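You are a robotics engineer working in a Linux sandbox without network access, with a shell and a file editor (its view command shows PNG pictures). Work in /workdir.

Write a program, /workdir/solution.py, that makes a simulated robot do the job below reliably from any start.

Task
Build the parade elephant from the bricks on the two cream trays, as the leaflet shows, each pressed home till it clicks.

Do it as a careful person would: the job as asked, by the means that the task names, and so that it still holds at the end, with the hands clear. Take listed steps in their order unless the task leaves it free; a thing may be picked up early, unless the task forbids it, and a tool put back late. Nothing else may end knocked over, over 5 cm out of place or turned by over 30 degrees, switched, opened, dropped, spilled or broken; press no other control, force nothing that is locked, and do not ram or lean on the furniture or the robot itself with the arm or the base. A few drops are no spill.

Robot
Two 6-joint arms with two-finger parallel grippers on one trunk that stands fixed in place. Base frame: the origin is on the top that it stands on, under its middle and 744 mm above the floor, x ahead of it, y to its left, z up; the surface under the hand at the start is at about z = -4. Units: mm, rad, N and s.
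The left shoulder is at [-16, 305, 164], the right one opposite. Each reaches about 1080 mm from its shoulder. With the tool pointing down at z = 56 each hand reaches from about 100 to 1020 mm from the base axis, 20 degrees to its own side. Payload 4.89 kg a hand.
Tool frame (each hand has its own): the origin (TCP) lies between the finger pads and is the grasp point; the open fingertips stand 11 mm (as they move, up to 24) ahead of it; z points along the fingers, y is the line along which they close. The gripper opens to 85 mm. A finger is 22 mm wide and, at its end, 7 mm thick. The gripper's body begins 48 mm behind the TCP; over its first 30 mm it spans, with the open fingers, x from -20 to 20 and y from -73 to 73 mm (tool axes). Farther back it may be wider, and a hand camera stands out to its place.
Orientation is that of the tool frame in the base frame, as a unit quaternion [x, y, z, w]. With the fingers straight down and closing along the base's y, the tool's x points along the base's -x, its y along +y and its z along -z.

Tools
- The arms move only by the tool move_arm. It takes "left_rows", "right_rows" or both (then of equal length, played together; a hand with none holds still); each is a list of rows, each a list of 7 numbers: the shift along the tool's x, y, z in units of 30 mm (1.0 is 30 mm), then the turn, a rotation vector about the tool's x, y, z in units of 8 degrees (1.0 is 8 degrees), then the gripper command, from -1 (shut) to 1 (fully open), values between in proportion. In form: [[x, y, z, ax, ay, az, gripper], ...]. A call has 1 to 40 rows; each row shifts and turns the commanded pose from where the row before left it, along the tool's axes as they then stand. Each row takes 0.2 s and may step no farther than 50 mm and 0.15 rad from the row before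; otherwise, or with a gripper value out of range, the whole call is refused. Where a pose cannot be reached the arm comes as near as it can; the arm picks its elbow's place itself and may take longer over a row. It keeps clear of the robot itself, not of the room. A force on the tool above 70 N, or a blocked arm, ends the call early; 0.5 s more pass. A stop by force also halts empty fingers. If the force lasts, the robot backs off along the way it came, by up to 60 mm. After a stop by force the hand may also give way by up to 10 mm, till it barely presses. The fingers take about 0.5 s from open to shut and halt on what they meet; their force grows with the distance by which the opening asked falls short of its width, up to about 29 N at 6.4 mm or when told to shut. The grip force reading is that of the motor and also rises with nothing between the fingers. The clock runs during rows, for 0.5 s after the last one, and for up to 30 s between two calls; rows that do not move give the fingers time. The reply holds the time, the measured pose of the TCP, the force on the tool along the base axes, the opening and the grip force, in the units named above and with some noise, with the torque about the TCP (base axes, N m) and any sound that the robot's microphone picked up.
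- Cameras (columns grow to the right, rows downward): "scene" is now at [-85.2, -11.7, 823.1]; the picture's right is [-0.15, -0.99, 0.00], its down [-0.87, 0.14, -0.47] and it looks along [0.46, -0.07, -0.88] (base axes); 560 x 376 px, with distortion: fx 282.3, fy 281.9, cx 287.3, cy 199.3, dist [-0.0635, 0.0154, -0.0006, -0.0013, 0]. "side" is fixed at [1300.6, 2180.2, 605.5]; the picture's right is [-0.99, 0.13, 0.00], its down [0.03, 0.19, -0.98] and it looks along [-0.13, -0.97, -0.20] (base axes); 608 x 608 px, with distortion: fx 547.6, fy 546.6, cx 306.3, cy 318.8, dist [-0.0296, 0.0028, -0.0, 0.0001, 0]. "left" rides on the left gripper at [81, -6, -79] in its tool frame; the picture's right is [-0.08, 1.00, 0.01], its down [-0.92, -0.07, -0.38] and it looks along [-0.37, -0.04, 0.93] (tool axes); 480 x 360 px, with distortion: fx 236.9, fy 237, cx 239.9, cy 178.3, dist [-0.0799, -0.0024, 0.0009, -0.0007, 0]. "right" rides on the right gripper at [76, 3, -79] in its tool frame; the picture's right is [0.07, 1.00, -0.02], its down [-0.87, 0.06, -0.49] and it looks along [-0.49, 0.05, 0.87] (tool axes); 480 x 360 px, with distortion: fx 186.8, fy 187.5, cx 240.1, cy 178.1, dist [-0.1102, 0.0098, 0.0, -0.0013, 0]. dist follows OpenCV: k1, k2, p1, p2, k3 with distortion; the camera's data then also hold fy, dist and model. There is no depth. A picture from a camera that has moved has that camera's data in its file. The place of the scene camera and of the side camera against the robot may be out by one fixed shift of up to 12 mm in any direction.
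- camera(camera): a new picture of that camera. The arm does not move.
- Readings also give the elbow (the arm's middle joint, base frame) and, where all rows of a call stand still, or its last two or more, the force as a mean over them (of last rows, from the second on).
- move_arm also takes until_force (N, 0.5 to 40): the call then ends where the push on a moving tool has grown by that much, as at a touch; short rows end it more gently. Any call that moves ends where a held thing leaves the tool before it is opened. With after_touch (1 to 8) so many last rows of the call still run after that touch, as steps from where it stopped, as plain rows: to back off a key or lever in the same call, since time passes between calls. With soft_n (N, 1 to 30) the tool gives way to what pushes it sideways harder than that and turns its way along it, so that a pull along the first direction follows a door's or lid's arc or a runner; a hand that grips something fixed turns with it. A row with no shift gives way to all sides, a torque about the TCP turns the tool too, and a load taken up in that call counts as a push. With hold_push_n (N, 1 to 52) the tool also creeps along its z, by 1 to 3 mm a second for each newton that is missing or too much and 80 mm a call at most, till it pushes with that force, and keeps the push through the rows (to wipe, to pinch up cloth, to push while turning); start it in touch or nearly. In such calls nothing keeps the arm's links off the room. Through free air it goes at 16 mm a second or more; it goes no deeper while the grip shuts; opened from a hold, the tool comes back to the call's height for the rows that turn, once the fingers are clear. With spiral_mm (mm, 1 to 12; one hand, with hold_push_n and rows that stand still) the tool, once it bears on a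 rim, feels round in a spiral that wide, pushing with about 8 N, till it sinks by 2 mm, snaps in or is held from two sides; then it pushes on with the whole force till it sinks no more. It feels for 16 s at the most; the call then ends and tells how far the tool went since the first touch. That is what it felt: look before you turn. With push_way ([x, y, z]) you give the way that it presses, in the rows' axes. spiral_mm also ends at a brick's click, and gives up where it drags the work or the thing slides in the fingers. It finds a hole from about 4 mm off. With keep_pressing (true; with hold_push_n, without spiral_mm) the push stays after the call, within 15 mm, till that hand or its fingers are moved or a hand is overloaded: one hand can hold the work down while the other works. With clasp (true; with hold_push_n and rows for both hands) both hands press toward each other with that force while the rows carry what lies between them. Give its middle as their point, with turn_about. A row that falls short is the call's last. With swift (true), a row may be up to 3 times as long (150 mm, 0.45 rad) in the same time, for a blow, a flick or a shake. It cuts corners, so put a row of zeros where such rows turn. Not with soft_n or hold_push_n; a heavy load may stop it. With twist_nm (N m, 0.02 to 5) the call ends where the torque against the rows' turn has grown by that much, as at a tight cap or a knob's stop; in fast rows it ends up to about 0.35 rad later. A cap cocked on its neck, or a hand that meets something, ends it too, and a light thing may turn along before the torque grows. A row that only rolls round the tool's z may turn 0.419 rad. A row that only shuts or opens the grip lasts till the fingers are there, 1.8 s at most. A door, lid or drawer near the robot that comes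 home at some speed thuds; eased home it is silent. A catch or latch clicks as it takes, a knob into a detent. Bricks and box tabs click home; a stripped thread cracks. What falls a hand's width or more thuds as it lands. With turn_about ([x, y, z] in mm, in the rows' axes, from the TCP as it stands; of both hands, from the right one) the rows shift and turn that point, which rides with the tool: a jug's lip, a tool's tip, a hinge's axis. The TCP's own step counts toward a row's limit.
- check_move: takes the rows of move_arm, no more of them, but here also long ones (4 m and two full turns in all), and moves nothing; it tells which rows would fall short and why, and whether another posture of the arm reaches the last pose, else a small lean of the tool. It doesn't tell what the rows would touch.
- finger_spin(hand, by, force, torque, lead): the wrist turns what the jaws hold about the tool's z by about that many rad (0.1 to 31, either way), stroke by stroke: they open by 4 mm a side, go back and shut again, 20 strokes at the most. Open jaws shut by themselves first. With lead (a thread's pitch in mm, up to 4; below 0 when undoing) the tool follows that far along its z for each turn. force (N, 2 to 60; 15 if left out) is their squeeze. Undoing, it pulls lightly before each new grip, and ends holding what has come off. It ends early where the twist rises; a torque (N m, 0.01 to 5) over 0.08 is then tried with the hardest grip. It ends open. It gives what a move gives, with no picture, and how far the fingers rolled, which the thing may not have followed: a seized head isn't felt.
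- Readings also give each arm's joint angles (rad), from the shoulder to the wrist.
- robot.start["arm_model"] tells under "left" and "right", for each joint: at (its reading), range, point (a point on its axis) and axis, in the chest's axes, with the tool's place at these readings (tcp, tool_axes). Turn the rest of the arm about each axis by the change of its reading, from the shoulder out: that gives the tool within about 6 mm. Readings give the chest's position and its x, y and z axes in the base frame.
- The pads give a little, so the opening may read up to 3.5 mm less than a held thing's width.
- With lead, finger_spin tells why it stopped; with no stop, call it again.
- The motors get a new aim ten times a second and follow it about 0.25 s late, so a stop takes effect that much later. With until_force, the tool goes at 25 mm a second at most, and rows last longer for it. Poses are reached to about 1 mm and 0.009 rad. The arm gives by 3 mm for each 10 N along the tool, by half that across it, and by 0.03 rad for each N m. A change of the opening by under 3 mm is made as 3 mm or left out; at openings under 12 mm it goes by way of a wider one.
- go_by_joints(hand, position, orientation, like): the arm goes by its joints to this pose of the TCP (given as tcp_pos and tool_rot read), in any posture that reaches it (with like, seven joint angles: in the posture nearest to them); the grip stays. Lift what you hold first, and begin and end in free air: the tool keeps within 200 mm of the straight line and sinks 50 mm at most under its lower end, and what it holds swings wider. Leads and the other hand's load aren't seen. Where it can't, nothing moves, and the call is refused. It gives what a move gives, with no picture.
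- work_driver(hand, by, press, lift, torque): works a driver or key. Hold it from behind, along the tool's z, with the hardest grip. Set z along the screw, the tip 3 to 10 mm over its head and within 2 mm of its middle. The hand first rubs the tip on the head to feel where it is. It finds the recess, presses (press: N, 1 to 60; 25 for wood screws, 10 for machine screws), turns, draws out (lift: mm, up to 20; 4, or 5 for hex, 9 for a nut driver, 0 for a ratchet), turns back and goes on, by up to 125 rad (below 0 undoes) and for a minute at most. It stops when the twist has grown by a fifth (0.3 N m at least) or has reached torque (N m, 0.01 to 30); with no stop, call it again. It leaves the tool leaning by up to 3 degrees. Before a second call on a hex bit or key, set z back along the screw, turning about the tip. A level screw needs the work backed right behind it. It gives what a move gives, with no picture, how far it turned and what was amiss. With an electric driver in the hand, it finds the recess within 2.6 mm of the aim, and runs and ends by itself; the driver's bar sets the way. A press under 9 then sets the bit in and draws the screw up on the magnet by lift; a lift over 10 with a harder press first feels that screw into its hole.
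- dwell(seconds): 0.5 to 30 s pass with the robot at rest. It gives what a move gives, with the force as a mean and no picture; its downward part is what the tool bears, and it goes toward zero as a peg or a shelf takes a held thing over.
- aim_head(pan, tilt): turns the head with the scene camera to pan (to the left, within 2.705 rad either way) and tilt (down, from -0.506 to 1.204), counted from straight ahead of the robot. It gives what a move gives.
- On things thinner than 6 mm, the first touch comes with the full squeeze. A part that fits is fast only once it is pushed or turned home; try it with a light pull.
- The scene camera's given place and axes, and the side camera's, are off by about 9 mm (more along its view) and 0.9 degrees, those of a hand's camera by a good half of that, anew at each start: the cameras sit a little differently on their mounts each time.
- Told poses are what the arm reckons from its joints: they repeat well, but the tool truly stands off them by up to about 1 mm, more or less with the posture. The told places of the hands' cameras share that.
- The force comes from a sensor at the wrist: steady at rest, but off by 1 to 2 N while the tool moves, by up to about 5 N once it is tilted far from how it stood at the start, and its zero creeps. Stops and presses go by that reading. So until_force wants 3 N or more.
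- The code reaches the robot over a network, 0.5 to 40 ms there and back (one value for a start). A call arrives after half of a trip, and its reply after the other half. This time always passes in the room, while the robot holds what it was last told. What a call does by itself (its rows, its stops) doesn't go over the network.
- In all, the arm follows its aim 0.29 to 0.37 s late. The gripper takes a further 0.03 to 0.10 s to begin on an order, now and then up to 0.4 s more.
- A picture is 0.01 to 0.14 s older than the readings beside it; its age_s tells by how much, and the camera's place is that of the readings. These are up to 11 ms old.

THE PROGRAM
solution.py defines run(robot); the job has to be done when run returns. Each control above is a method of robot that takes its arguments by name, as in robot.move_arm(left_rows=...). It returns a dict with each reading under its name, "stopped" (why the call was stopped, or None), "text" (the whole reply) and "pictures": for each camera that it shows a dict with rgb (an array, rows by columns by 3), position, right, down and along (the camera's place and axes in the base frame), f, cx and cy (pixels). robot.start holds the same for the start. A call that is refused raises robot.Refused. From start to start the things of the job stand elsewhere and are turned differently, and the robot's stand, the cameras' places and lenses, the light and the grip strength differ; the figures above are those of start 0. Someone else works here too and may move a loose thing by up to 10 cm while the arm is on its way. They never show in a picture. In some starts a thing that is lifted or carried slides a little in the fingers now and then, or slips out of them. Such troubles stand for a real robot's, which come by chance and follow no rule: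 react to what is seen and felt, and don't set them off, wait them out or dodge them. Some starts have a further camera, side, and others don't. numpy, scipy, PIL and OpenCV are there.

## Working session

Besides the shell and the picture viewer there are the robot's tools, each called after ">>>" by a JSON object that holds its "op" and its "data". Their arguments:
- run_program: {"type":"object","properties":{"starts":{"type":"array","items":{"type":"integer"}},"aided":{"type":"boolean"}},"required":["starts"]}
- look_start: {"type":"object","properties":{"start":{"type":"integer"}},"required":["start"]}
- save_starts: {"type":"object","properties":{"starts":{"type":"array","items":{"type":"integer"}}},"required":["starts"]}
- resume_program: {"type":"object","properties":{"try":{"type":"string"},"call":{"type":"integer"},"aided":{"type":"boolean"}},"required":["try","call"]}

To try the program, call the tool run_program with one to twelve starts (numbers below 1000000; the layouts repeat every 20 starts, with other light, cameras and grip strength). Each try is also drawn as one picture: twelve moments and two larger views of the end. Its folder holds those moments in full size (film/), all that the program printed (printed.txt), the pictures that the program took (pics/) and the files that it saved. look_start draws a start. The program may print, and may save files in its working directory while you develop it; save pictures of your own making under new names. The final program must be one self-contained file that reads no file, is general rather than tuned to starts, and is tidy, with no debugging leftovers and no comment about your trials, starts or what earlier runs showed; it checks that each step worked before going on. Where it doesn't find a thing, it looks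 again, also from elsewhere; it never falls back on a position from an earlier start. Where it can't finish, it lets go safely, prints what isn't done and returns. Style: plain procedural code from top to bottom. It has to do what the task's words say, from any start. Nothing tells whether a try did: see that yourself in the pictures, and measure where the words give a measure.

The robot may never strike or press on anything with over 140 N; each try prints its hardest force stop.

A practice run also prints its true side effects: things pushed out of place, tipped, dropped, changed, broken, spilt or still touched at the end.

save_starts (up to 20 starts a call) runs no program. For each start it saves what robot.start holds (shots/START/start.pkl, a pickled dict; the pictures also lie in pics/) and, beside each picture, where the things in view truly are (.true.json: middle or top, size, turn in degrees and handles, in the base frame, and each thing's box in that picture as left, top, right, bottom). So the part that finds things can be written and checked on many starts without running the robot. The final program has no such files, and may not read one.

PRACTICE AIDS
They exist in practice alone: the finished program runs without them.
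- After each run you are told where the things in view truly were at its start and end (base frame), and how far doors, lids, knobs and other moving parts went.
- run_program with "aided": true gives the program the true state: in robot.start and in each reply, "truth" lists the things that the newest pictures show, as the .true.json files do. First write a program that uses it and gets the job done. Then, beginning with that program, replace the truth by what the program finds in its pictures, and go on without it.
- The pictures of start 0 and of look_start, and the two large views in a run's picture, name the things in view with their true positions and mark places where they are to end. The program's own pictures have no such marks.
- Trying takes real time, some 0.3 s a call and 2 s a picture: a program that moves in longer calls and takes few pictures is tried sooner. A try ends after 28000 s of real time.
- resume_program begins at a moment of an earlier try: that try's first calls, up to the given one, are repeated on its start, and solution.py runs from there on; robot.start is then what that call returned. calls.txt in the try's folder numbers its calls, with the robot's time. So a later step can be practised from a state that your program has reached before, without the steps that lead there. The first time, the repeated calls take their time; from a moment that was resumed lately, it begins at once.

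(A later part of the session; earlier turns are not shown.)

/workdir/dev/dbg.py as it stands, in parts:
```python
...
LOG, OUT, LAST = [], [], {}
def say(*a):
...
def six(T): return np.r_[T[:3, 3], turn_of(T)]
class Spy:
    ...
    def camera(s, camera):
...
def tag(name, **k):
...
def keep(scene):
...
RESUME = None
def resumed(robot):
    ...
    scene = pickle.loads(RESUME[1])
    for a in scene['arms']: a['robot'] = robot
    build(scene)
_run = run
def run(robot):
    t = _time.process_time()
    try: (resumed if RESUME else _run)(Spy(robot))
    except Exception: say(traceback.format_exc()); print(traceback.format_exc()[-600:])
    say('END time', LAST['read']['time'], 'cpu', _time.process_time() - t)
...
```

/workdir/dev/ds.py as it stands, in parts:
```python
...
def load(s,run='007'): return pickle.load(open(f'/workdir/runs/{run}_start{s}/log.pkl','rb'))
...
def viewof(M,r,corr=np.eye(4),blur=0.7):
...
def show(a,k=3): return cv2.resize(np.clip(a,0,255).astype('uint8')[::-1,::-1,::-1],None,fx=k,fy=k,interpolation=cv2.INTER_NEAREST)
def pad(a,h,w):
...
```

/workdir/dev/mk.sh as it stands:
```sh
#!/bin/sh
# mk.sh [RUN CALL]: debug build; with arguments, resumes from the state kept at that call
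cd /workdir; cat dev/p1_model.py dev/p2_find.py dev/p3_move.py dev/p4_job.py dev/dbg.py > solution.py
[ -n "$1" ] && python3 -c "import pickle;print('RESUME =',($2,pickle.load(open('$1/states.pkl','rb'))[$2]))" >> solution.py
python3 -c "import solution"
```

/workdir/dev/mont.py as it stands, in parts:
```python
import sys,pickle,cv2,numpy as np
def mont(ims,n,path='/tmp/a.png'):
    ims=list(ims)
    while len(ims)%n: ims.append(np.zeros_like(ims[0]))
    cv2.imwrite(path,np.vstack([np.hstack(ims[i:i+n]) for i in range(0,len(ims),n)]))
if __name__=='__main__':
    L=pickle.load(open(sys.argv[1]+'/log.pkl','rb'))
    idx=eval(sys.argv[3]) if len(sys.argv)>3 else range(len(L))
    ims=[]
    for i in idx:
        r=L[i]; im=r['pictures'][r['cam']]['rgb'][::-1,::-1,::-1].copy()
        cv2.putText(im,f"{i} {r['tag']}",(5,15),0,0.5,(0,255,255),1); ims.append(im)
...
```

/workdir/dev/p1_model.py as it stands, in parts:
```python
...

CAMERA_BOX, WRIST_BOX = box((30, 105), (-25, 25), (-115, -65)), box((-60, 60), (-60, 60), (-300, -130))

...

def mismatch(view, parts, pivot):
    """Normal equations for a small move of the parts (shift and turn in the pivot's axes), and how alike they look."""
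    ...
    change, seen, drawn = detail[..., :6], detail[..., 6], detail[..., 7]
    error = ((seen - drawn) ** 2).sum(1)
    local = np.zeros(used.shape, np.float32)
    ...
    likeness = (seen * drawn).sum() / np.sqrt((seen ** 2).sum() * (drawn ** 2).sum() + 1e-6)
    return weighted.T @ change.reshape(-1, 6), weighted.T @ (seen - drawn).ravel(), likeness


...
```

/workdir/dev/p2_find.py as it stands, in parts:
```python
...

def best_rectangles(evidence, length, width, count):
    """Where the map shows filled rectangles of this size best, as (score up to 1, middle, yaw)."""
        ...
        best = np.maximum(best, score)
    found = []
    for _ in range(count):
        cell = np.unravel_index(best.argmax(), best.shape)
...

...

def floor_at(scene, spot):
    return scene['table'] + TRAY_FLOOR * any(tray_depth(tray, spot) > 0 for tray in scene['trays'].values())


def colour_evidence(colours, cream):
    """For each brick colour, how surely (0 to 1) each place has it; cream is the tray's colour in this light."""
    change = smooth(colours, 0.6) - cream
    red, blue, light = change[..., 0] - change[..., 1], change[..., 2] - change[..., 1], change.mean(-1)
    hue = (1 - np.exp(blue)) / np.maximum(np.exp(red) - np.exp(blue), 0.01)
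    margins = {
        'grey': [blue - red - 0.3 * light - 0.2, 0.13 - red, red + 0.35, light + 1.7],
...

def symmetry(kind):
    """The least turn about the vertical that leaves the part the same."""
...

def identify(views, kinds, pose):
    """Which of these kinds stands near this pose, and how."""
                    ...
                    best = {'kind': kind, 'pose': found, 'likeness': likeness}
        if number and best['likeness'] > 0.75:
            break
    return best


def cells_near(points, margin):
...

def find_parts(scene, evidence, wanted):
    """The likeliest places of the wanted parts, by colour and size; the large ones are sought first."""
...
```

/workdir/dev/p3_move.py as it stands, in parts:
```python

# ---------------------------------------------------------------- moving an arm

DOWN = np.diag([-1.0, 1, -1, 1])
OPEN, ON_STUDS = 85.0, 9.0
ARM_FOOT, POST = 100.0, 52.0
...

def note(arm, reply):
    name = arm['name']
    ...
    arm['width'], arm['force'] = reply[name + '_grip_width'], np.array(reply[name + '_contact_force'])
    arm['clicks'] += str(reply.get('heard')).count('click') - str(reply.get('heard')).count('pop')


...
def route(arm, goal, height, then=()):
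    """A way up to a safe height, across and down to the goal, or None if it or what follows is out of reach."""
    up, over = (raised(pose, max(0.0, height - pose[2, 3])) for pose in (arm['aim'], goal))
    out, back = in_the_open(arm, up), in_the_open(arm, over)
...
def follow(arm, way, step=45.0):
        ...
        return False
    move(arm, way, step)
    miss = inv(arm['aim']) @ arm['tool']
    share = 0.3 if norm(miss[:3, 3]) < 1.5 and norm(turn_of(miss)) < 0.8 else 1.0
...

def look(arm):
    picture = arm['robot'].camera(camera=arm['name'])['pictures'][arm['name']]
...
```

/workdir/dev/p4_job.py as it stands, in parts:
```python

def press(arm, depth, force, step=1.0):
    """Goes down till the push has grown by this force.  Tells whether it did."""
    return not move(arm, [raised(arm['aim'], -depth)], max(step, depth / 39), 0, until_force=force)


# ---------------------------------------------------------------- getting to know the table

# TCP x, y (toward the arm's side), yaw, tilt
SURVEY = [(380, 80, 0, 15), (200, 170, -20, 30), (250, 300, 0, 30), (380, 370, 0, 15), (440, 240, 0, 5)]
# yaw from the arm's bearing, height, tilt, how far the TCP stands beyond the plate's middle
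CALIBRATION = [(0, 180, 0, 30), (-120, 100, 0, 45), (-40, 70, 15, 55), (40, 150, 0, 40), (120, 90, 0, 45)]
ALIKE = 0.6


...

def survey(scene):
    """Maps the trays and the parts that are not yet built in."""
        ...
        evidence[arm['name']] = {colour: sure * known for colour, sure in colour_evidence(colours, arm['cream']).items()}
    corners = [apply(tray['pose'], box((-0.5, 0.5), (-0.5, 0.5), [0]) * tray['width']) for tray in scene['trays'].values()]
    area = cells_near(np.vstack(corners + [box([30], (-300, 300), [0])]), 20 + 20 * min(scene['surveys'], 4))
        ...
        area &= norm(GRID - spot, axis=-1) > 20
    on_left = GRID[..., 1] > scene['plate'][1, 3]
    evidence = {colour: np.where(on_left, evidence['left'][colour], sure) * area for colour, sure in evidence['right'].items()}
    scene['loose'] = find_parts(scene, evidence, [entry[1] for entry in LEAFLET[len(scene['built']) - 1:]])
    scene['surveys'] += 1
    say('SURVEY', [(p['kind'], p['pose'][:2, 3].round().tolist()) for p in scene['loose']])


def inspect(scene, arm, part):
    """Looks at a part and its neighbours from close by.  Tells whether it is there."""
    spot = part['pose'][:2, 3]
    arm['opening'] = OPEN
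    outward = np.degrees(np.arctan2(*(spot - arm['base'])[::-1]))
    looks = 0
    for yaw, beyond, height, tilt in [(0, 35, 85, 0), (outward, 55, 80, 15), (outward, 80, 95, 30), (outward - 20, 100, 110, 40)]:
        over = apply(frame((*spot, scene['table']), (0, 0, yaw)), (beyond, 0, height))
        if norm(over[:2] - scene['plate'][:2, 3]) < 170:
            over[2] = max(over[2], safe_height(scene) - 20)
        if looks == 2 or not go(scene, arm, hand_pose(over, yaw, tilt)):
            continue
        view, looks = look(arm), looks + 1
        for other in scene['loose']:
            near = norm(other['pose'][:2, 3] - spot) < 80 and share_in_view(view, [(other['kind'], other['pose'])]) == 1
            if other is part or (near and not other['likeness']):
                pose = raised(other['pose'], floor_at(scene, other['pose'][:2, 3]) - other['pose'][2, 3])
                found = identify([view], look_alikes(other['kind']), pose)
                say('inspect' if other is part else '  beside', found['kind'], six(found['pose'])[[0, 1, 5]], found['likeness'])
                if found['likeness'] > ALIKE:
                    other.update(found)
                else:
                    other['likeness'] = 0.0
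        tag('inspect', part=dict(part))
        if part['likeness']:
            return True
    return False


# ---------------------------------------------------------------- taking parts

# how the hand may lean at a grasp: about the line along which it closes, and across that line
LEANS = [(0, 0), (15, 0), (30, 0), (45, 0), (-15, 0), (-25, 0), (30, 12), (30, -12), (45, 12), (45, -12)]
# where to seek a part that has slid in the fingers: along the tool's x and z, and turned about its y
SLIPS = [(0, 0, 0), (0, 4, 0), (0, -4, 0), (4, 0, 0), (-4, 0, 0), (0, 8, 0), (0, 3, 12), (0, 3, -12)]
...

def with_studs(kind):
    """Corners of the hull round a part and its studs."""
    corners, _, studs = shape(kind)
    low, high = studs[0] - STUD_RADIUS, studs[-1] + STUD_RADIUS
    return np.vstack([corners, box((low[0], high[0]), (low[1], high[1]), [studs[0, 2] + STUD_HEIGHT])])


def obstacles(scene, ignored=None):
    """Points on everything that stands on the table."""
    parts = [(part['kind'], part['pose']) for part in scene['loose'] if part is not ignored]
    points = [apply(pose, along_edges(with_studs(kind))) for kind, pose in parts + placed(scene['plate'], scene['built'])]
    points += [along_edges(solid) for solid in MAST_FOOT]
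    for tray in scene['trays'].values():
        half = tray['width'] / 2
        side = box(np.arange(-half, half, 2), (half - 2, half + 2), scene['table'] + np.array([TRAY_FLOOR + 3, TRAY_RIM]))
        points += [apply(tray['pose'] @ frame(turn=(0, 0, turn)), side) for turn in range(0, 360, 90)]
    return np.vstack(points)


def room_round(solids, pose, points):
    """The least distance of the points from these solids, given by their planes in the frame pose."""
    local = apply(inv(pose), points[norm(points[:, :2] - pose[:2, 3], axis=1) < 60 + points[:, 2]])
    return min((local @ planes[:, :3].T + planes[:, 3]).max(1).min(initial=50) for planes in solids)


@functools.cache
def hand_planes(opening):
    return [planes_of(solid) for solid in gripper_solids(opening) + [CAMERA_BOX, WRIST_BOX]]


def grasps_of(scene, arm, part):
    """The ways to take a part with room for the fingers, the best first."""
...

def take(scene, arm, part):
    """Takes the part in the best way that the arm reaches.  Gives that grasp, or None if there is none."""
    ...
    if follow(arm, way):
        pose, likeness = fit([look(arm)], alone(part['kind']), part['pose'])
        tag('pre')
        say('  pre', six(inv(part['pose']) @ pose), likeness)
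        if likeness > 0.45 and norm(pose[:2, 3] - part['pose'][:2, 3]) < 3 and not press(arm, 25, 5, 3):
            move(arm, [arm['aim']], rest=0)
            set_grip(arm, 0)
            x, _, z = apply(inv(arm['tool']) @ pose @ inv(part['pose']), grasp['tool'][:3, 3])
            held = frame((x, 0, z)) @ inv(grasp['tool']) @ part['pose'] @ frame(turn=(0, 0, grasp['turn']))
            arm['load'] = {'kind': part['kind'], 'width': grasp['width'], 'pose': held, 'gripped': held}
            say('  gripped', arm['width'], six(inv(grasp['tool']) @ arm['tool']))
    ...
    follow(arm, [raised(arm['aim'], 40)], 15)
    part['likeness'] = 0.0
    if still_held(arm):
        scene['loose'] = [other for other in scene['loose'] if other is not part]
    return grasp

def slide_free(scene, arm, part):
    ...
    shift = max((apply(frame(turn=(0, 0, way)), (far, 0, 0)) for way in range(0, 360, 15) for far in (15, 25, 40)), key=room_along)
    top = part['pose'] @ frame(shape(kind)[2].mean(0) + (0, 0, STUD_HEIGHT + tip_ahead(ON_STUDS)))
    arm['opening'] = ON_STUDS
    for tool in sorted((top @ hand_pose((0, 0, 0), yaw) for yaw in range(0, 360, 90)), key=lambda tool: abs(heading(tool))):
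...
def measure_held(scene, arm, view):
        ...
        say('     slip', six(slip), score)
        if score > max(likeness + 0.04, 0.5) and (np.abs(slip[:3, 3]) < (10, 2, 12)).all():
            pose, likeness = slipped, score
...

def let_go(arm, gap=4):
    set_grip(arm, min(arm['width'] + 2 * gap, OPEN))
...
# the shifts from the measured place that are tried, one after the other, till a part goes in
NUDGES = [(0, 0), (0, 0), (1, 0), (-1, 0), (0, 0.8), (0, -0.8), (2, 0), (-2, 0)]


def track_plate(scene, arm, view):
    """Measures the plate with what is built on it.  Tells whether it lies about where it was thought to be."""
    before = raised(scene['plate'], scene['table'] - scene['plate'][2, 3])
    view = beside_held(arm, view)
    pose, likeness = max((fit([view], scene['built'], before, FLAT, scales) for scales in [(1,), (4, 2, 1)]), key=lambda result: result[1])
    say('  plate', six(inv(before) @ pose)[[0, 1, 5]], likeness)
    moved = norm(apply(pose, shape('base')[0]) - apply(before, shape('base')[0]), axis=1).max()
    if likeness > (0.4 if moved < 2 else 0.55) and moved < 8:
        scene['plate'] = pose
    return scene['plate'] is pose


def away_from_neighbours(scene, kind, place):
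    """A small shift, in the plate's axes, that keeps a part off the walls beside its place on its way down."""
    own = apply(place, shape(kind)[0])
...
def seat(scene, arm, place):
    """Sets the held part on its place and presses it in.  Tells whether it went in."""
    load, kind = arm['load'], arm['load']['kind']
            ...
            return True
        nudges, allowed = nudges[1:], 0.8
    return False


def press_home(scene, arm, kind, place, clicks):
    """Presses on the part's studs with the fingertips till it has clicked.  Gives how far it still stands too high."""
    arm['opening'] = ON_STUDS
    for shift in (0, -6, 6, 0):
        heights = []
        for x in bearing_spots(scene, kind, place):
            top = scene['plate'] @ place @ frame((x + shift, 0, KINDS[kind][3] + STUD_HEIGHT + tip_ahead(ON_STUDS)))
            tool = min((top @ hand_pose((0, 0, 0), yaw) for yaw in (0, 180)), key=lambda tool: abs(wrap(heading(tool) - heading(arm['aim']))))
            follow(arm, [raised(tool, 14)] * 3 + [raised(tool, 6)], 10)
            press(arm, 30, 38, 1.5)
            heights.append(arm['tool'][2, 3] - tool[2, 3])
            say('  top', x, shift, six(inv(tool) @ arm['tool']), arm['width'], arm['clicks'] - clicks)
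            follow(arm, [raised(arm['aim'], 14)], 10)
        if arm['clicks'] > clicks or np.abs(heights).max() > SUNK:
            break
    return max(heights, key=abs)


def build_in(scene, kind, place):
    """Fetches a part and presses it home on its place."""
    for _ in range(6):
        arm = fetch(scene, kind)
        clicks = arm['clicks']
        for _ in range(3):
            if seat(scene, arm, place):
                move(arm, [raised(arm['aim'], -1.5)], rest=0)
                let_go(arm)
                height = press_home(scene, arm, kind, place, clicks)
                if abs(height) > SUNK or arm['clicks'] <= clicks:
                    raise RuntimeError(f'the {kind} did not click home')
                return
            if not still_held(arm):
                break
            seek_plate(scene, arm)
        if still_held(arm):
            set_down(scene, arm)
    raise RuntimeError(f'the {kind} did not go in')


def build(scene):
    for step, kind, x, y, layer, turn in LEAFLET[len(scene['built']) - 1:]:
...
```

```bash
cd /workdir && cp -r dev dev_bak14 2>/dev/null; python3 - <<'EOF'
s=''
def between(a,b,new):
    global s
    i=s.index(a); j=s.index(b,i) if b else len(s)
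    s=s[:i]+new+s[j:]
def rep(a,b):
    global s
    assert s.count(a)==1,(a,s.count(a))
    s=s.replace(a,b)

s=open('dev/p1_model.py').read()
between("    error = ((seen - drawn)","    return weighted.T",'''    error, contrast = (nearby((values ** 2).sum(1), used) for values in (seen - drawn, seen))
    weighted = (change / (error + np.median(error) / 2 + 1)[:, None, None]).reshape(-1, 6).astype(float)
    even = 1 / (contrast + np.median(contrast) / 2 + 1e-3)[:, None]
    likeness = (even * seen * drawn).sum() / np.sqrt((even * seen ** 2).sum() * (even * drawn ** 2).sum() + 1e-6)
''')
rep('''def mismatch(''','''def nearby(values, mask):
    """The local mean of values that are given for the pixels of a mask."""
    image = np.zeros(mask.shape, np.float32)
    image[mask] = values
    return smooth(image, 2.0)[mask] / smooth(mask, 2.0)[mask]


def mismatch(''')
rep('''CAMERA_BOX, WRIST_BOX =''','''def with_studs(kind):
    """Corners of the hull round a part and its studs."""
    corners, _, studs = shape(kind)
    low, high = studs[0] - STUD_RADIUS, studs[-1] + STUD_RADIUS
    return np.vstack([corners, box((low[0], high[0]), (low[1], high[1]), [studs[0, 2] + STUD_HEIGHT])])


def middle_of(kind, pose):
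    return apply(pose, shape(kind)[0].mean(0))


def symmetry(kind):
    """The least turn about the vertical that leaves the part the same."""
    _, nx, ny, _, sloped = KINDS[kind]
    return 360 if sloped else 90 if nx == ny else 180


@functools.cache
def resting_poses(kind):
    """The poses in which a part can lie still on a floor, with its middle over the origin."""
    corners, poses = with_studs(kind), []
    for plane in planes_of(corners):
        pose = frame(turn=Rotation.align_vectors([(0, 0, -1)], [plane[:3]])[0].as_rotvec(degrees=True))
        pose[:3, 3] = (*-middle_of(kind, pose)[:2], -plane[3])
        foot = apply(pose, corners)[apply(pose, corners)[:, 2] < 0.01, :2]
        if ConvexHull(foot).equations[:, 2].max() < -3.5 and (symmetry(kind) == 360 or plane[:2].min() >= 0):
            poses.append(pose)
    return poses


CAMERA_BOX, WRIST_BOX =''')
open('dev/p1_model.py','w').write(s)

s=open('dev/p2_find.py').read()
between("def best_rectangles","    reach =",'''def best_rectangles(evidence, length, width, count, odds=0.0):
    """Where the map shows filled rectangles of this size best, as (score, middle, yaw); odds add to the score."""
''')
rep("""    found = []
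    for _ in range(count):""","""    found, best = [], best + odds
    for _ in range(count):""")
between("def floor_at","def colour_evidence",'''def floor_at(scene, spot):
    """The height of what a loose part would lie on at this spot."""
    levels = [0.0] + [TRAY_FLOOR for tray in scene['trays'].values() if tray_depth(tray, spot) > 0]
    for kind, place in scene['built']:
        if (np.abs(apply(inv(scene['plate'] @ place), (*spot, 0))) < shape(kind)[0].max(0))[:2].all():
            levels.append(place[2, 3] + KINDS[kind][3] + STUD_HEIGHT)
    return scene['table'] + max(levels)


''')
between("def symmetry","def identify","")
rep("""        if number and best['likeness'] > 0.75:
            break
    return best

""","""        if number and best['likeness'] > 0.72:
            break
    return best


def identify_fallen(views, kinds, spot):
    \"\"\"Which of these kinds lies at this spot of the floor, on whatever face and however it leans.\"\"\"
    tries = []
    for kind in kinds:
        for rest, yaw in itertools.product(resting_poses(kind), range(0, 360, 30)):
            pose, likeness = fit(views, [(kind, rest)], frame(spot, (0, 0, yaw)), FLAT, (4, 2), 6)
            tries.append((likeness, kind, pose @ rest))
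    found = []
    for _, kind, pose in sorted(tries, key=lambda entry: -entry[0])[:12]:
        pose, likeness = fit(views, alone(kind), pose, FREE, (2, 2, 1))
        found.append({'kind': kind, 'pose': pose, 'likeness': likeness})
    return max(found, key=lambda part: part['likeness'])

""")
between("def find_parts",None,'''def find_parts(scene, evidence, odds, wanted):
    """The likeliest places of the wanted parts, by colour and size; the large ones are sought first."""
    parts, left = [], np.ones(GRID.shape[:2])
    for kind in sorted({look_alikes(kind)[0] for kind in wanted}, key=lambda kind: (-KINDS[kind][1], kind)):
        colour, nx, ny = KINDS[kind][:3]
        count = sum(other in look_alikes(kind) for other in wanted)
        for score, spot, yaw in best_rectangles(evidence[colour] * left, nx * PITCH + 2, ny * PITCH + 2, count, odds):
            if score > 0.1:
                parts.append({'kind': kind, 'pose': frame((*spot, floor_at(scene, spot)), (0, 0, yaw)), 'likeness': 0.0, 'tries': 0})
                left[cells_near(corners_of(parts[-1]), 4)] = 0
    return parts
''')
open('dev/p2_find.py','w').write(s)

s=open('dev/p3_move.py').read()
rep("OPEN, ON_STUDS = 85.0, 9.0","OPEN, ON_STUDS = 85.0, 12.5")
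rep("""    arm['clicks'] += str(reply.get('heard')).count('click') - str(reply.get('heard')).count('pop')
""","""    listen(arm, reply)
""")
rep('''def note(''','''def listen(arm, reply):
    """Counts the clicks of parts that go home, less the pops of those that spring loose again."""
    sounds = str(reply.get('heard'))
    arm['clicks'] += sounds.count('click') - sounds.count('pop')


def note(''')
rep("""    up, over = (raised""","""    if min(arm['aim'][0, 3], goal[0, 3]) < MAST_FOOT[1][:, 0].max() + 60:
        height = max(height, MAST_FOOT[1][:, 2].max() + 50)
    up, over = (raised""")
rep("""    move(arm, way, step)
    miss""","""    move(arm, way, min(step, 25) if arm['load'] else step)
    miss""")
between("def look(",None,'''def press(arm, depth, force, step=1.0):
    """Goes down till the push has grown by this force.  Tells whether it did."""
    return not move(arm, [raised(arm['aim'], -depth)], max(step, depth / 39), 0, until_force=force)


def look(arm):
    reply = arm['robot'].camera(camera=arm['name'])
    listen(arm, reply)
    return make_view(reply['pictures'][arm['name']], arm['tool'], min(arm['width'], OPEN), arm['correction'], arm['blur'])
''')
open('dev/p3_move.py','w').write(s)

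s=open('dev/p4_job.py').read()
between("\n\ndef press(","\n\n# ------","")
rep("ALIKE = 0.6\n","ALIKE = 0.62\n")
between("    corners = [apply(tray['pose'], box((-0.5","# -------",'''    on_left = GRID[..., 1] > scene['plate'][1, 3]
    evidence = {colour: np.where(on_left, evidence['left'][colour], sure) for colour, sure in evidence['right'].items()}
    parts = find_parts(scene, evidence, odds_of_parts(scene), [entry[1] for entry in LEAFLET[len(scene['built']) - 1:]])
    for part, known in itertools.product(parts, scene['loose']):
        if known['likeness'] and known['kind'] in look_alikes(part['kind']) and norm((known['pose'] - part['pose'])[:2, 3]) < 7:
            part.update(known, likeness=known['likeness'] * (scene['surveys'] % 3 > 0))
    scene['loose'] = parts
    scene['surveys'] += 1
    say('SURVEY', [(p['kind'], p['pose'][:2, 3].round().tolist()) for p in scene['loose']])


def stands_apart(scene, found, part):
    """Whether what was found for a part is not just a piece of another one."""
    others = [(other['kind'], other['pose']) for other in scene['loose'] if other['likeness'] and other is not part]
    middle = middle_of(found['kind'], found['pose'])
    return all((shape(kind)[1] @ (*apply(inv(pose), middle), 1)).max() > 0
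               for kind, pose in others + placed(scene['plate'], scene['built']))


def inspect(scene, arm, part):
    """Looks at a part and its neighbours from close by; if need be, from two sides.  Tells whether it is there."""
    spot = middle_of(part['kind'], part['pose'])[:2]
    arm['opening'] = OPEN
    outward = np.degrees(np.arctan2(*(spot - arm['base'])[::-1]))
    views = []
    for yaw, beyond, height, tilt in [(0, 35, 85, 0), (outward, 55, 80, 15), (outward, 80, 95, 30), (outward, 100, 110, 40),
                                      (70, 20, 85, 0), (-70, 20, 85, 0), (outward + 40, 50, 95, 30), (outward - 40, 50, 95, 30)]:
        over = hand_pose(apply(frame((*spot, scene['table']), (0, 0, yaw)), (beyond, 0, height)), yaw, tilt)
        if norm(over[:2, 3] - scene['plate'][:2, 3]) < 170:
            over[2, 3] = max(over[2, 3], safe_height(scene) - 10, floor_at(scene, spot) + 65)
        if len(views) == 2 or any(abs(wrap(heading(view['tool']) - yaw)) < 35 for view in views) or not go(scene, arm, over):
            continue
        views.append(look(arm))
        for other in scene['loose']:
            kind, pose = other['kind'], other['pose']
            near = norm(pose[:2, 3] - spot) < 80 and share_in_view(views[-1], [(kind, pose)]) == 1
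            if other is part or (near and not other['likeness']):
                upright = frame((*pose[:2, 3], floor_at(scene, pose[:2, 3])), (0, 0, yaw_of(pose)))
                found = identify(views[-1:], look_alikes(kind), upright)
                if other is part and len(views) == 2:
                    fallen = identify_fallen(views, look_alikes(kind), (*spot, floor_at(scene, spot)))
                    say('FALLEN', fallen['kind'], six(fallen['pose']), fallen['likeness'], fallen['pose'][2, 2])
                    if fallen['likeness'] > found['likeness'] + 0.04 * (fallen['pose'][2, 2] > 0.99):
                        found = fallen
                say('inspect' if other is part else '  beside', found['kind'], six(found['pose'])[[0, 1, 5]], found['likeness'])
                other.update(found if found['likeness'] > ALIKE and stands_apart(scene, found, other) else {'likeness': 0.0})
        tag('inspect', part=dict(part))
        if part['likeness'] > 0.7 and part['tries'] < 3:
            break
    return part['likeness'] > 0


''')
rep('''def survey(scene):''','''def odds_of_parts(scene):
    """A map of how much less likely than on a tray a part is at each spot."""
    trays = scene['trays'].values()
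    corners = [apply(tray['pose'], box((-0.5, 0.5), (-0.5, 0.5), [0]) * tray['width']) for tray in trays]
    table = cells_near(np.vstack(corners + [box([30], (-300, 300), [0])]), 20 + 20 * min(scene['surveys'], 4))
    table &= norm(GRID, axis=-1) > POST
    for arm in scene['arms']:
        table &= np.abs(GRID - arm['base']).max(-1) > ARM_FOOT
    odds = np.where(np.max([tray_depth(tray, GRID) for tray in trays], 0) > 0, 0.0, np.where(table, -0.25, -np.inf))
    for spot in scene['false spots']:
        odds -= 0.2 * (norm(GRID - spot, axis=-1) < 20)
    return odds


def survey(scene):''')
between("# how the hand may lean","# where to seek",'''# how the hand may lean about the line along which it closes; to put a part down it may also lean across that line
TILTS = [0, 15, 30, 45, 55, -15, -25]
LEANS = [hand_pose((0, 0, 0), 0, tilt) for tilt in TILTS] + [frame(turn=(roll, 0, 0)) @ DOWN for roll in (48, -48)]
''')
between("def with_studs","def obstacles","")
between("def room_round","@functools",'''def room_round(solids, pose, points):
    """The least distance of the points from these solids, given by their planes in the frame pose."""
    spread = 1 + norm(pose[:2, 2])
    local = apply(inv(pose), points[norm(points[:, :2] - pose[:2, 3], axis=1) < (60 + points[:, 2]) * spread])
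    return min((local @ planes[:, :3].T + planes[:, 3]).max(1).min(initial=50) for planes in solids)


''')
between("def grasps_of","def take(",'''def leans_safely(arm, tool):
    """Whether the wrist stays off the arm's base, up from the table and away from what stands beyond the trays."""
    wrist, spot = apply(tool, (0, 0, -250))[:2], tool[:2, 3]
    return (norm(wrist - arm['base']) > max(240, norm(spot - arm['base']) - 110)
            and (np.abs(wrist) < np.maximum(np.abs(spot) + 70, (450, 480))).all())


def best_lean(held):
    """The lean of the hand that brings a held part nearest to upright, and the angle that is then left."""
    lean = max(LEANS, key=lambda lean: (lean @ held)[2, 2])
    return lean, np.degrees(np.arccos(min(1.0, (lean @ held)[2, 2])))


def as_it_lies(part):
    """A frame in the middle of the face that the part lies on, z upward, and the part's size along its axes."""
    turns = [frame(turn=turn) for turn in Rotation.create_group('O').as_rotvec(degrees=True)]
    turn = max(turns, key=lambda turn: (part['pose'] @ turn)[2, 2] + np.trace(turn) / 1000)
    corners = apply(inv(turn), with_studs(part['kind']))
    low, high = corners.min(0), corners.max(0)
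    return part['pose'] @ turn @ frame((*(low + high)[:2] / 2, low[2])), high - low


def grasps_of(scene, arm, part):
    """The ways to take a part with room for the fingers, the best first.  A direct one allows building it in at once."""
    kind, sloped, upright = part['kind'], KINDS[part['kind']][4], part['pose'][2, 2] > 0.8
    pose, size = as_it_lies(part)
    floor = apply(part['pose'], with_studs(kind))[:, 2].min()
    points = obstacles(scene, part)
    points = points[norm(points[:, :2] - pose[:2, 3], axis=1) < 160 + 2 * points[:, 2]]
    grasps = []
    for turn in range(0, 360, 90):
        length, width = size[1::-1] if turn % 180 else size[:2]
        yaw = wrap(yaw_of(pose) + turn)
        if width > 70 or (abs(yaw) > 110 and pose[0, 3] > 280):
            continue
        by_lip = sloped and abs((inv(part['pose']) @ pose @ frame(turn=(0, 0, turn)))[1, 1]) < 0.5
        shifts = {0, -4, 4} | {sign * round(length / 2 - end) for sign in (1, -1) for end in (8, 16)}
        depths = (1.2,) if size[2] < 12 or (by_lip and upright) else (6.5, 10.5) if size[2] < 25 else (size[2] - 20, size[2] - 16)
        for shift, depth, gap, tilt in itertools.product(shifts, depths, (5, 2.5), TILTS):
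            lean = np.sin(np.radians(tilt))
            tool = (pose @ frame(turn=(0, 0, turn)) @ hand_pose((shift - 5 * lean, 0, depth + 11 * abs(lean)), 0, tilt)
                    @ frame((0, 0, -tip_ahead(width))))
            if not leans_safely(arm, tool) or apply(tool, np.vstack(gripper_solids(width + 2 * gap)))[:, 2].min() < floor + 1:
                continue
            room = room_round(hand_planes(width + 2 * gap), tool, points)
            held = inv(tool) @ part['pose'] @ frame(turn=(0, 0, turn * (symmetry(kind) == 90)))
            direct = upright and not tilt and abs(shift) <= 4 - 4 * sloped and (turn % 180 == 0 or symmetry(kind) == 90)
            cost = (8 * (not direct) + abs(shift) / 4 + (depth != depths[0]) + 2 * (gap < 5) + abs(tilt) / 10 + 6 * by_lip
                    + abs(yaw) / 180 + 2 * max(0, 3 - room) + best_lean(held)[1] / 2)
            if room > 0.8:
                grasps.append({'tool': tool, 'held': held, 'opening': width + 2 * gap, 'width': width, 'direct': direct, 'cost': cost})
                grasps[-1]['dbg'] = (turn, shift, depth, gap, tilt, round(room, 1))
    return sorted(grasps, key=lambda grasp: grasp['cost'])


''')
rep("""        pose, likeness = fit([look(arm)], alone(part['kind']), part['pose'])
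        tag('pre')
        say('  pre', six(inv(part['pose']) @ pose), likeness)
        if likeness > 0.45 and norm(pose[:2, 3] - part['pose'][:2, 3]) < 3 and not press(arm, 25, 5, 3):
""","""        spot = frame(part['pose'][:3, 3])
        seen, likeness = fit([look(arm)], [(part['kind'], inv(spot) @ part['pose'])], spot)
        tag('pre')
        say('  pre', six(inv(spot) @ seen), likeness)
        if likeness > 0.45 and norm((seen - spot)[:3, 3]) < 3 and not press(arm, 25, 5, 3):
""")
rep("""            x, _, z = apply(inv(arm['tool']) @ pose @ inv(part['pose']), grasp['tool'][:3, 3])
            held = frame((x, 0, z)) @ inv(grasp['tool']) @ part['pose'] @ frame(turn=(0, 0, grasp['turn']))
""","""            x, _, z = apply(inv(arm['tool']) @ seen @ inv(spot), grasp['tool'][:3, 3])
            held = frame((x, 0, z)) @ grasp['held']
""")
rep("""    part['likeness'] = 0.0
    if still_held(arm):
        scene['loose'] = [other for other in scene['loose'] if other is not part]
    return grasp""","""    if still_held(arm):
        scene['loose'] = [other for other in scene['loose'] if other is not part]
    return grasp""")
rep("""        if score > max(likeness + 0.04, 0.5) and""","""        if score > max(likeness + (0.04 if slip[2, 3] > 1.5 else 0.12), 0.5) and""")
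between("def let_go","# -------",'''def let_go(arm):
    set_grip(arm, min(arm['width'] + 8, OPEN))
    arm['load'] = None
    follow(arm, [arm['aim'] @ frame((0, 0, -35))], 15)


def set_down(scene, arm, taker):
    """Puts the held part down, as upright as can be, on a free spot of the taker's tray."""
    kind, tray = arm['load']['kind'], scene['trays'][taker['name']]
    lean = best_lean(arm['load']['pose'])[0]
    lying = lean @ arm['load']['pose']
    lowest = np.vstack([apply(lying, with_studs(kind)), apply(lean, np.vstack(gripper_solids(arm['width'])))])[:, 2].min()
    lean = frame((*-middle_of(kind, lying)[:2], -lowest)) @ lean
    points, cells = obstacles(scene), GRID[::8, ::8]
    spots = cells[(tray_depth(tray, cells) > 25) & (norm(cells - taker['base'], axis=-1) > 275)]
    spots = sorted(spots, key=lambda spot: -norm(points[:, :2] - spot, axis=1).min())
    options = []
    for spot, yaw in itertools.product(spots[:25], range(-100, 101, 20)):
        floor = frame((*spot, floor_at(scene, spot)), (0, 0, yaw))
        tool = floor @ lean
        room = min(room_round([planes_of(with_studs(kind))], tool @ arm['load']['pose'], points),
                   room_round(hand_planes(42), floor @ hand_pose((0, 0, 24), 0), points),
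                   room_round(hand_planes(arm['load']['width'] + 8), tool, points))
        if leans_safely(arm, tool) and room > 0:
            options.append((abs(yaw) / 30 - min(room, 15), tool))
    for cost, tool in sorted(options, key=lambda option: option[0])[:60]:
        arrived = follow(arm, route(arm, raised(tool, 20), safe_height(scene) + 10, [tool]))
        if not still_held(arm):
            return
        if arrived:
            say('set down', six(tool), cost, best_lean(arm['load']['pose'])[1])
            press(arm, 26, 3.5, 1.5)
            say('   at', six(inv(tool) @ arm['tool']))
            pose = tool @ arm['load']['pose']
            scene['loose'].append({'kind': kind, 'pose': pose, 'likeness': ALIKE, 'tries': -1})
            let_go(arm)
            return
    raise RuntimeError(f'there is no room to put the {kind} down')


def fetch(scene, kind):
    """Gets a part of this kind into a hand, held so that it can be built in, and gives that arm."""
    def effort(part):
        on_plate = norm((part['pose'] - scene['plate'])[:2, 3]) < 100
        return part['tries'] - 2 * on_plate - (part['likeness'] > 0) / 2 - part['pose'][0, 3] / 2000

    for _ in range(25):
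        parts = [part for part in scene['loose'] if kind in ([part['kind']] if part['likeness'] else look_alikes(part['kind']))]
        if not parts:
            survey(scene)
            continue
        part = min(parts, key=effort)
        part['tries'] += 1
        spot = middle_of(part['kind'], part['pose'])[:2]
        arms = sorted(scene['arms'], key=lambda arm: -tray_depth(scene['trays'][arm['name']], spot))
        arm = arms[part['tries'] % 5 == 4]
        take_turn(scene, arm)
        if not inspect(scene, arm, part):
            scene['false spots'].append(spot)
            survey(scene)
        elif part['kind'] == kind:
            grasp = take(scene, arm, part)
            if grasp is None:
                slide_free(scene, arm, part)
            elif arm['load'] and grasp['direct']:
                return arm
            elif arm['load']:
                set_down(scene, arm, arm)
    raise RuntimeError(f'no {kind} could be taken')


''')
rep("""    top = part['pose'] @ frame(shape(kind)[2].mean(0) + (0, 0, STUD_HEIGHT + tip_ahead(ON_STUDS)))
""","""    corners = apply(part['pose'], with_studs(kind))
    summit = corners[corners[:, 2] > corners[:, 2].max() - 2].mean(0)
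    top = frame(summit + (0, 0, tip_ahead(ON_STUDS)), (0, 0, yaw_of(as_it_lies(part)[0])))
""")
rep("(2, 0), (-2, 0)]","(2, 0), (-2, 0), (0, 0)]")
between("def track_plate","def away_from",'''def track_plate(scene, arm, view):
    """Measures the plate with what is built on it.  Tells whether it lies about where it was thought to be."""
    before = raised(scene['plate'], scene['table'] - scene['plate'][2, 3])
    view = beside_held(arm, view)
    pose, likeness = max((fit([view], scene['built'], before, FLAT, scales) for scales in [(1,), (4, 2, 1)]), key=lambda result: result[1])
    elsewhere = find_plate([view], scene['built'], scene['table'])[1] if len(scene['built']) < 4 else 0.0
    say('  plate', six(inv(before) @ pose)[[0, 1, 5]], likeness, elsewhere)
    moved = norm(apply(pose, shape('base')[0]) - apply(before, shape('base')[0]), axis=1).max()
    if likeness > max(0.55, elsewhere - 0.03) and moved < 8:
        scene['plate'] = pose
    return scene['plate'] is pose


''')
rep('''presses it in.  Tells whether it went in."""''','''presses it in.  Tells whether it is there to be let go of."""''')
rep("""        nudges, allowed = nudges[1:], 0.8
    return False
""","""        nudges, allowed = nudges[1:], 0.8
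    return still_held(arm)
""")
between("def press_home",None,'''def press_home(scene, arm, kind, place, clicks):
    """Presses on the part's studs with the fingertips, ever harder, till it has clicked.  Gives how far it stands too high."""
    arm['opening'], heights = ON_STUDS, []
    for shift, speed in [(0, 1.5), (-5, 3), (5, 3), (0, 4.5), (0, 4.5)]:
        for x in bearing_spots(scene, kind, place):
            top = scene['plate'] @ place @ frame((x + shift, 0, KINDS[kind][3] + STUD_HEIGHT + tip_ahead(ON_STUDS)))
            tool = min((top @ hand_pose((0, 0, 0), yaw) for yaw in (0, 180)), key=lambda tool: abs(wrap(heading(tool) - heading(arm['aim']))))
            follow(arm, [raised(tool, 14)] * 3 + [raised(tool, 7)], 10)
            press(arm, 32, 38, speed)
            heights.append(arm['tool'][2, 3] - tool[2, 3])
            say('  top', x, shift, six(inv(tool) @ arm['tool']), arm['width'], arm['clicks'] - clicks)
            follow(arm, [raised(arm['aim'], 14 - heights[-1])], 10)
        if arm['clicks'] > clicks:
            return 0.0
        if min(heights) < -SUNK:
            return min(heights)
    return np.median(heights)


def build_in(scene, kind, place):
    """Fetches a part and presses it home on its place.  Tells whether it clicked."""
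    for _ in range(8):
        arm = fetch(scene, kind)
        clicks, seated = arm['clicks'], seat(scene, arm, place)
        for _ in range(3):
            if not seated and still_held(arm):
                seek_plate(scene, arm)
                seated = still_held(arm) and seat(scene, arm, place)
        if seated:
            move(arm, [raised(arm['aim'], -1.5)], rest=0)
            let_go(arm)
            if abs(press_home(scene, arm, kind, place, clicks)) < SUNK:
                scene['built'].append((kind, place))
                return arm['clicks'] > clicks
        if still_held(arm):
            set_down(scene, arm, next(other for other in scene['arms'] if other is not arm))
            continue
        spot = arm['tool'][:2, 3]
        below = {'kind': kind, 'pose': frame((*spot, floor_at(scene, spot)), (0, 0, heading(arm['tool']))), 'likeness': 0.0, 'tries': 0}
        scene['loose'].append(below)
        if not inspect(scene, arm, below):
            survey(scene)
    raise RuntimeError(f'the {kind} did not go in')


def build(scene):
    for step, kind, x, y, layer, turn in LEAFLET[len(scene['built']) - 1:]:
        say('=====', step, kind, x, y, layer)
        keep(scene)
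        place = frame((x * PITCH, y * PITCH, KINDS['base'][3] + layer * BRICK), (0, 0, turn))
        if not build_in(scene, kind, place):
            print(f'Step {step}: the {kind} sits on its place, but no click was heard.')
    for arm in scene['arms']:
        park(arm)


def run(robot):
    scene = {'arms': [make_arm(robot, 'left'), make_arm(robot, 'right')], 'table': 0.0, 'built': alone('base'),
             'trays': {}, 'loose': [], 'surveys': 0, 'false spots': []}
    for arm in scene['arms']:
        park(arm)
    for arm in scene['arms']:
        calibrate(scene, arm)
    survey(scene)
    build(scene)
''')
open('dev/p4_job.py','w').write(s)

s=open('dev/dbg.py').read()
rep("""    for a in scene['arms']: a['robot'] = robot
""","""    for a in scene['arms']:
        a['robot'] = robot
        if RESUME[2]: note(a, robot.start); a['aim'] = a['tool']
    for p in scene['loose']: p.setdefault('tries', 0)
    if RESUME[2]: LAST['n'] = RESUME[2]
    if 'before' in globals(): before(scene)
""")
open('dev/dbg.py','w').write(s)
s=open('dev/mk.sh').read()
rep("[$2]))","[$2],${3:-0}))")
open('dev/mk.sh','w').write(s)
EOF
dev/mk.sh; python3 - <<'EOF'
import sys; sys.path.insert(0,'/workdir/dev'); sys.path.insert(0,'/workdir')
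import solution as M
from solution import *
from ds import *
for k in KINDS: print(k,[ (p[2,:3].round(2).tolist(),round(p[2,3],1)) for p in resting_poses(k)])
L=load(0,'014'); V=[viewof(M,r,r['corr'],r['blur']) for r in L[70:72]]
t=time.time(); f=identify_fallen(V,look_alikes('grey 2x2'),(152,-90,-3.9)); print(f,middle_of(f['kind'],f['pose']),time.time()-t)
sc=pickle.loads(pickle.load(open('/workdir/runs/014_start0/states.pkl','rb'))[386])
t=time.time(); G=grasps_of(sc,sc['arms'][1],f); print(time.time()-t,len(G),[(g['dbg'],round(g['cost'],1),best_lean(g['held'])[1]) for g in G[:3]])
EOF
```

```text
base [([0.0, 0.0, 1.0], np.float64(-0.0)), ([-0.0, 0.0, -1.0], np.float64(10.5))]
grey 2x2 [([0.0, 0.0, 1.0], np.float64(-0.0)), ([-0.0, 0.0, -1.0], np.float64(23.7)), ([0.0, -1.0, 0.0], np.float64(15.9)), ([-1.0, 0.0, 0.0], np.float64(15.9))]
grey 2x4 [([0.0, 0.0, 1.0], np.float64(-0.0)), ([-0.0, 0.0, -1.0], np.float64(23.7)), ([0.0, -1.0, 0.0], np.float64(15.9)), ([-1.0, 0.0, 0.0], np.float64(31.9))]
grey 2x6 [([0.0, 0.0, 1.0], np.float64(-0.0)), ([-0.0, 0.0, -1.0], np.float64(23.7)), ([0.0, -1.0, 0.0], np.float64(15.9)), ([-1.0, 0.0, 0.0], np.float64(47.9))]
grey slope [([1.0, 0.0, 0.0], np.float64(15.9)), ([0.0, 1.0, 0.0], np.float64(15.9)), ([0.0, 0.0, 1.0], np.float64(-0.0)), ([0.0, -1.0, 0.0], np.float64(15.9)), ([-0.69, 0.0, -0.72], np.float64(14.6))]
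pink slope [([1.0, 0.0, 0.0], np.float64(15.9)), ([0.0, 1.0, 0.0], np.float64(15.9)), ([0.0, 0.0, 1.0], np.float64(-0.0)), ([0.0, -1.0, 0.0], np.float64(15.9)), ([-0.69, 0.0, -0.72], np.float64(14.6))]
red 2x4 [([0.0, 0.0, 1.0], np.float64(-0.0)), ([-0.0, 0.0, -1.0], np.float64(23.7)), ([0.0, -1.0, 0.0], np.float64(15.9)), ([-1.0, 0.0, 0.0], np.float64(31.9))]
yellow 2x2 [([0.0, 0.0, 1.0], np.float64(-0.0)), ([-0.0, 0.0, -1.0], np.float64(23.7)), ([0.0, -1.0, 0.0], np.float64(15.9)), ([-1.0, 0.0, 0.0], np.float64(15.9))]
red plate [([0.0, 0.0, 1.0], np.float64(-0.0)), ([-0.0, 0.0, -1.0], np.float64(10.9))]
orange plate [([0.0, 0.0, 1.0], np.float64(-0.0)), ([-0.0, 0.0, -1.0], np.float64(10.9))]
{'kind': 'grey slope', 'pose': array([[  0.73,  -0.  ,  -0.68, 163.61],
       [ -0.68,  -0.02,  -0.73, -83.06],
       [ -0.01,   1.  ,  -0.02,  10.43],
       [  0.  ,   0.  ,   0.  ,   1.  ]]), 'likeness': np.float64(0.6587734818458557)} [157.67 -89.38  10.3 ] 9.399475812911987
0.7128894329071045 255 [((90, 0, np.float64(11.800000000000004), 5, -25, np.float64(25.9)), np.float64(21.8), np.float64(10.000000000000012)), ((90, 0, np.float64(15.800000000000004), 5, -25, np.float64(28.3)), np.float64(22.8), np.float64(10.000000000000012)), ((90, 4, np.float64(11.800000000000004), 5, -25, np.float64(23.8)), np.float64(22.8), np.float64(10.000000000000012))]
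```

```bash
cd /workdir && cat > dev/t11.py <<'EOF'
import sys; sys.path.insert(0,'/workdir/dev'); sys.path.insert(0,'/workdir')
import solution as M
from solution import *
from ds import *
from mont import mont
L=pickle.load(open(sys.argv[1]+'/log.pkl','rb')); V=[viewof(M,L[i],L[i]['corr'],L[i]['blur']) for i in eval(sys.argv[2])]; spot=eval(sys.argv[3]); kinds=look_alikes(sys.argv[4])
tries = []
for kind in kinds:
    for rest, yaw in itertools.product(resting_poses(kind), range(0, 360, 30)):
        pose, likeness = fit(V, [(kind, rest)], frame(spot, (0, 0, yaw)), FLAT, (4, 2), 6)
        tries.append((likeness, kind, pose @ rest))
F=[]
for l, kind, pose in sorted(tries, key=lambda entry: -entry[0])[:20]:
    p2, l2 = fit(V, alone(kind), pose, FREE, (2, 2, 1)); F.append((l2,kind,p2))
    print(kind,round(l,2),middle_of(kind,pose),pose[:3,2],'->',round(l2,2),middle_of(kind,p2),p2[:3,2],[round(float(mismatch(v,[(kind,p2)],p2)[2]),2) for v in V])
O=[]
for k in kinds:
  c=[f for f in F if f[1]==k]
  if c:
    l,kind,p=max(c,key=lambda f:f[0])
    for v in V:
        w=window(v,[(kind,p)],10); O+=[pad(show(v['rgb'][w],3),300,300),pad(show(paint(v,[(kind,p)],w)[0],3),300,300)]
mont(O,4)
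EOF
rm -f /tmp/a.png; python3 dev/t11.py runs/014_start0 "[70,71]" "(152,-90,-3.9)" "grey 2x2"
```

```text
grey 2x2 0.83 [156.17 -90.25  12.  ] [-0.7  -0.72  0.  ] -> 0.64 [155.53 -90.5   12.97] [-0.69 -0.72  0.03] [0.47, 0.81]
grey 2x2 0.83 [156.17 -90.25  12.  ] [-0.7  -0.72  0.  ] -> 0.64 [155.54 -90.5   12.97] [-0.69 -0.72  0.03] [0.47, 0.81]
grey slope 0.83 [156.94 -89.7   12.  ] [-0.7  -0.71  0.  ] -> 0.66 [157.67 -89.38  10.3 ] [-0.68 -0.73 -0.02] [0.5, 0.82]
grey 2x2 0.83 [155.59 -90.32  12.  ] [-0.73 -0.68  0.  ] -> 0.65 [155.42 -90.55  13.22] [-0.69 -0.72  0.03] [0.49, 0.8]
grey 2x2 0.83 [155.59 -90.32  12.  ] [-0.73 -0.68  0.  ] -> 0.65 [155.41 -90.54  13.23] [-0.69 -0.72  0.03] [0.49, 0.8]
grey 2x2 0.81 [156.1  -90.35  12.  ] [ 0.7   0.72 -0.  ] -> 0.65 [154.45 -91.14  14.1 ] [ 0.69  0.72 -0.08] [0.56, 0.74]
grey 2x2 0.81 [156.1  -90.35  12.  ] [ 0.7   0.72 -0.  ] -> 0.65 [154.46 -91.14  14.09] [ 0.69  0.72 -0.08] [0.55, 0.74]
grey slope 0.8 [155.14 -90.76  12.  ] [ 0.71  0.7  -0.  ] -> 0.63 [153.53 -91.4   14.5 ] [ 0.69  0.72 -0.07] [0.55, 0.71]
grey 2x2 0.78 [155.25 -90.79  12.  ] [ 0.74  0.67 -0.  ] -> 0.65 [154.45 -91.13  14.09] [ 0.69  0.72 -0.08] [0.56, 0.74]
grey 2x2 0.78 [155.25 -90.79  12.  ] [ 0.74  0.67 -0.  ] -> 0.65 [154.45 -91.13  14.09] [ 0.69  0.72 -0.08] [0.56, 0.74]
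grey slope 0.78 [155.64 -91.08  12.  ] [ 0.69  0.72 -0.  ] -> 0.59 [155.4  -91.35  11.51] [ 0.69  0.72 -0.03] [0.42, 0.77]
grey slope 0.78 [155.69 -91.07  12.  ] [ 0.69  0.72 -0.  ] -> 0.6 [155.37 -91.35  11.56] [ 0.69  0.72 -0.03] [0.42, 0.76]
grey slope 0.77 [156.69 -89.59  12.  ] [-0.7  -0.71  0.  ] -> 0.61 [155.66 -90.22  13.66] [-0.7  -0.71  0.05] [0.59, 0.62]
grey slope 0.74 [155.83 -89.    12.  ] [-0.81 -0.59  0.  ] -> 0.61 [155.58 -90.08  13.8 ] [-0.7  -0.71  0.05] [0.6, 0.62]
grey slope 0.73 [155.39 -91.37  12.  ] [ 0.72  0.69 -0.  ] -> 0.51 [156.01 -90.4   14.59] [0.69 0.72 0.07] [0.27, 0.75]
grey slope 0.72 [154.59 -90.71  12.  ] [-0.82 -0.57  0.  ] -> 0.62 [157.15 -89.59  11.3 ] [-0.69 -0.73 -0.  ] [0.45, 0.82]
grey slope 0.72 [152.67 -91.45  12.  ] [-0.15 -0.99  0.  ] -> 0.47 [153.39 -93.36  12.32] [-0.14 -0.98  0.13] [0.51, 0.43]
grey slope 0.7 [152.69 -89.33  12.  ] [ 0.78  0.62 -0.  ] -> 0.63 [153.53 -91.41  14.5 ] [ 0.69  0.72 -0.07] [0.55, 0.71]
grey slope 0.69 [154.14 -92.4   12.  ] [ 0.22 -0.97  0.  ] -> 0.41 [153.66 -91.22  14.04] [ 0.29 -0.94 -0.16] [0.56, 0.26]
grey slope 0.69 [153.01 -91.53  12.  ] [-0.98 -0.17  0.  ] -> 0.47 [154.07 -92.85   9.83] [-1.   -0.07  0.02] [0.47, 0.49]
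```

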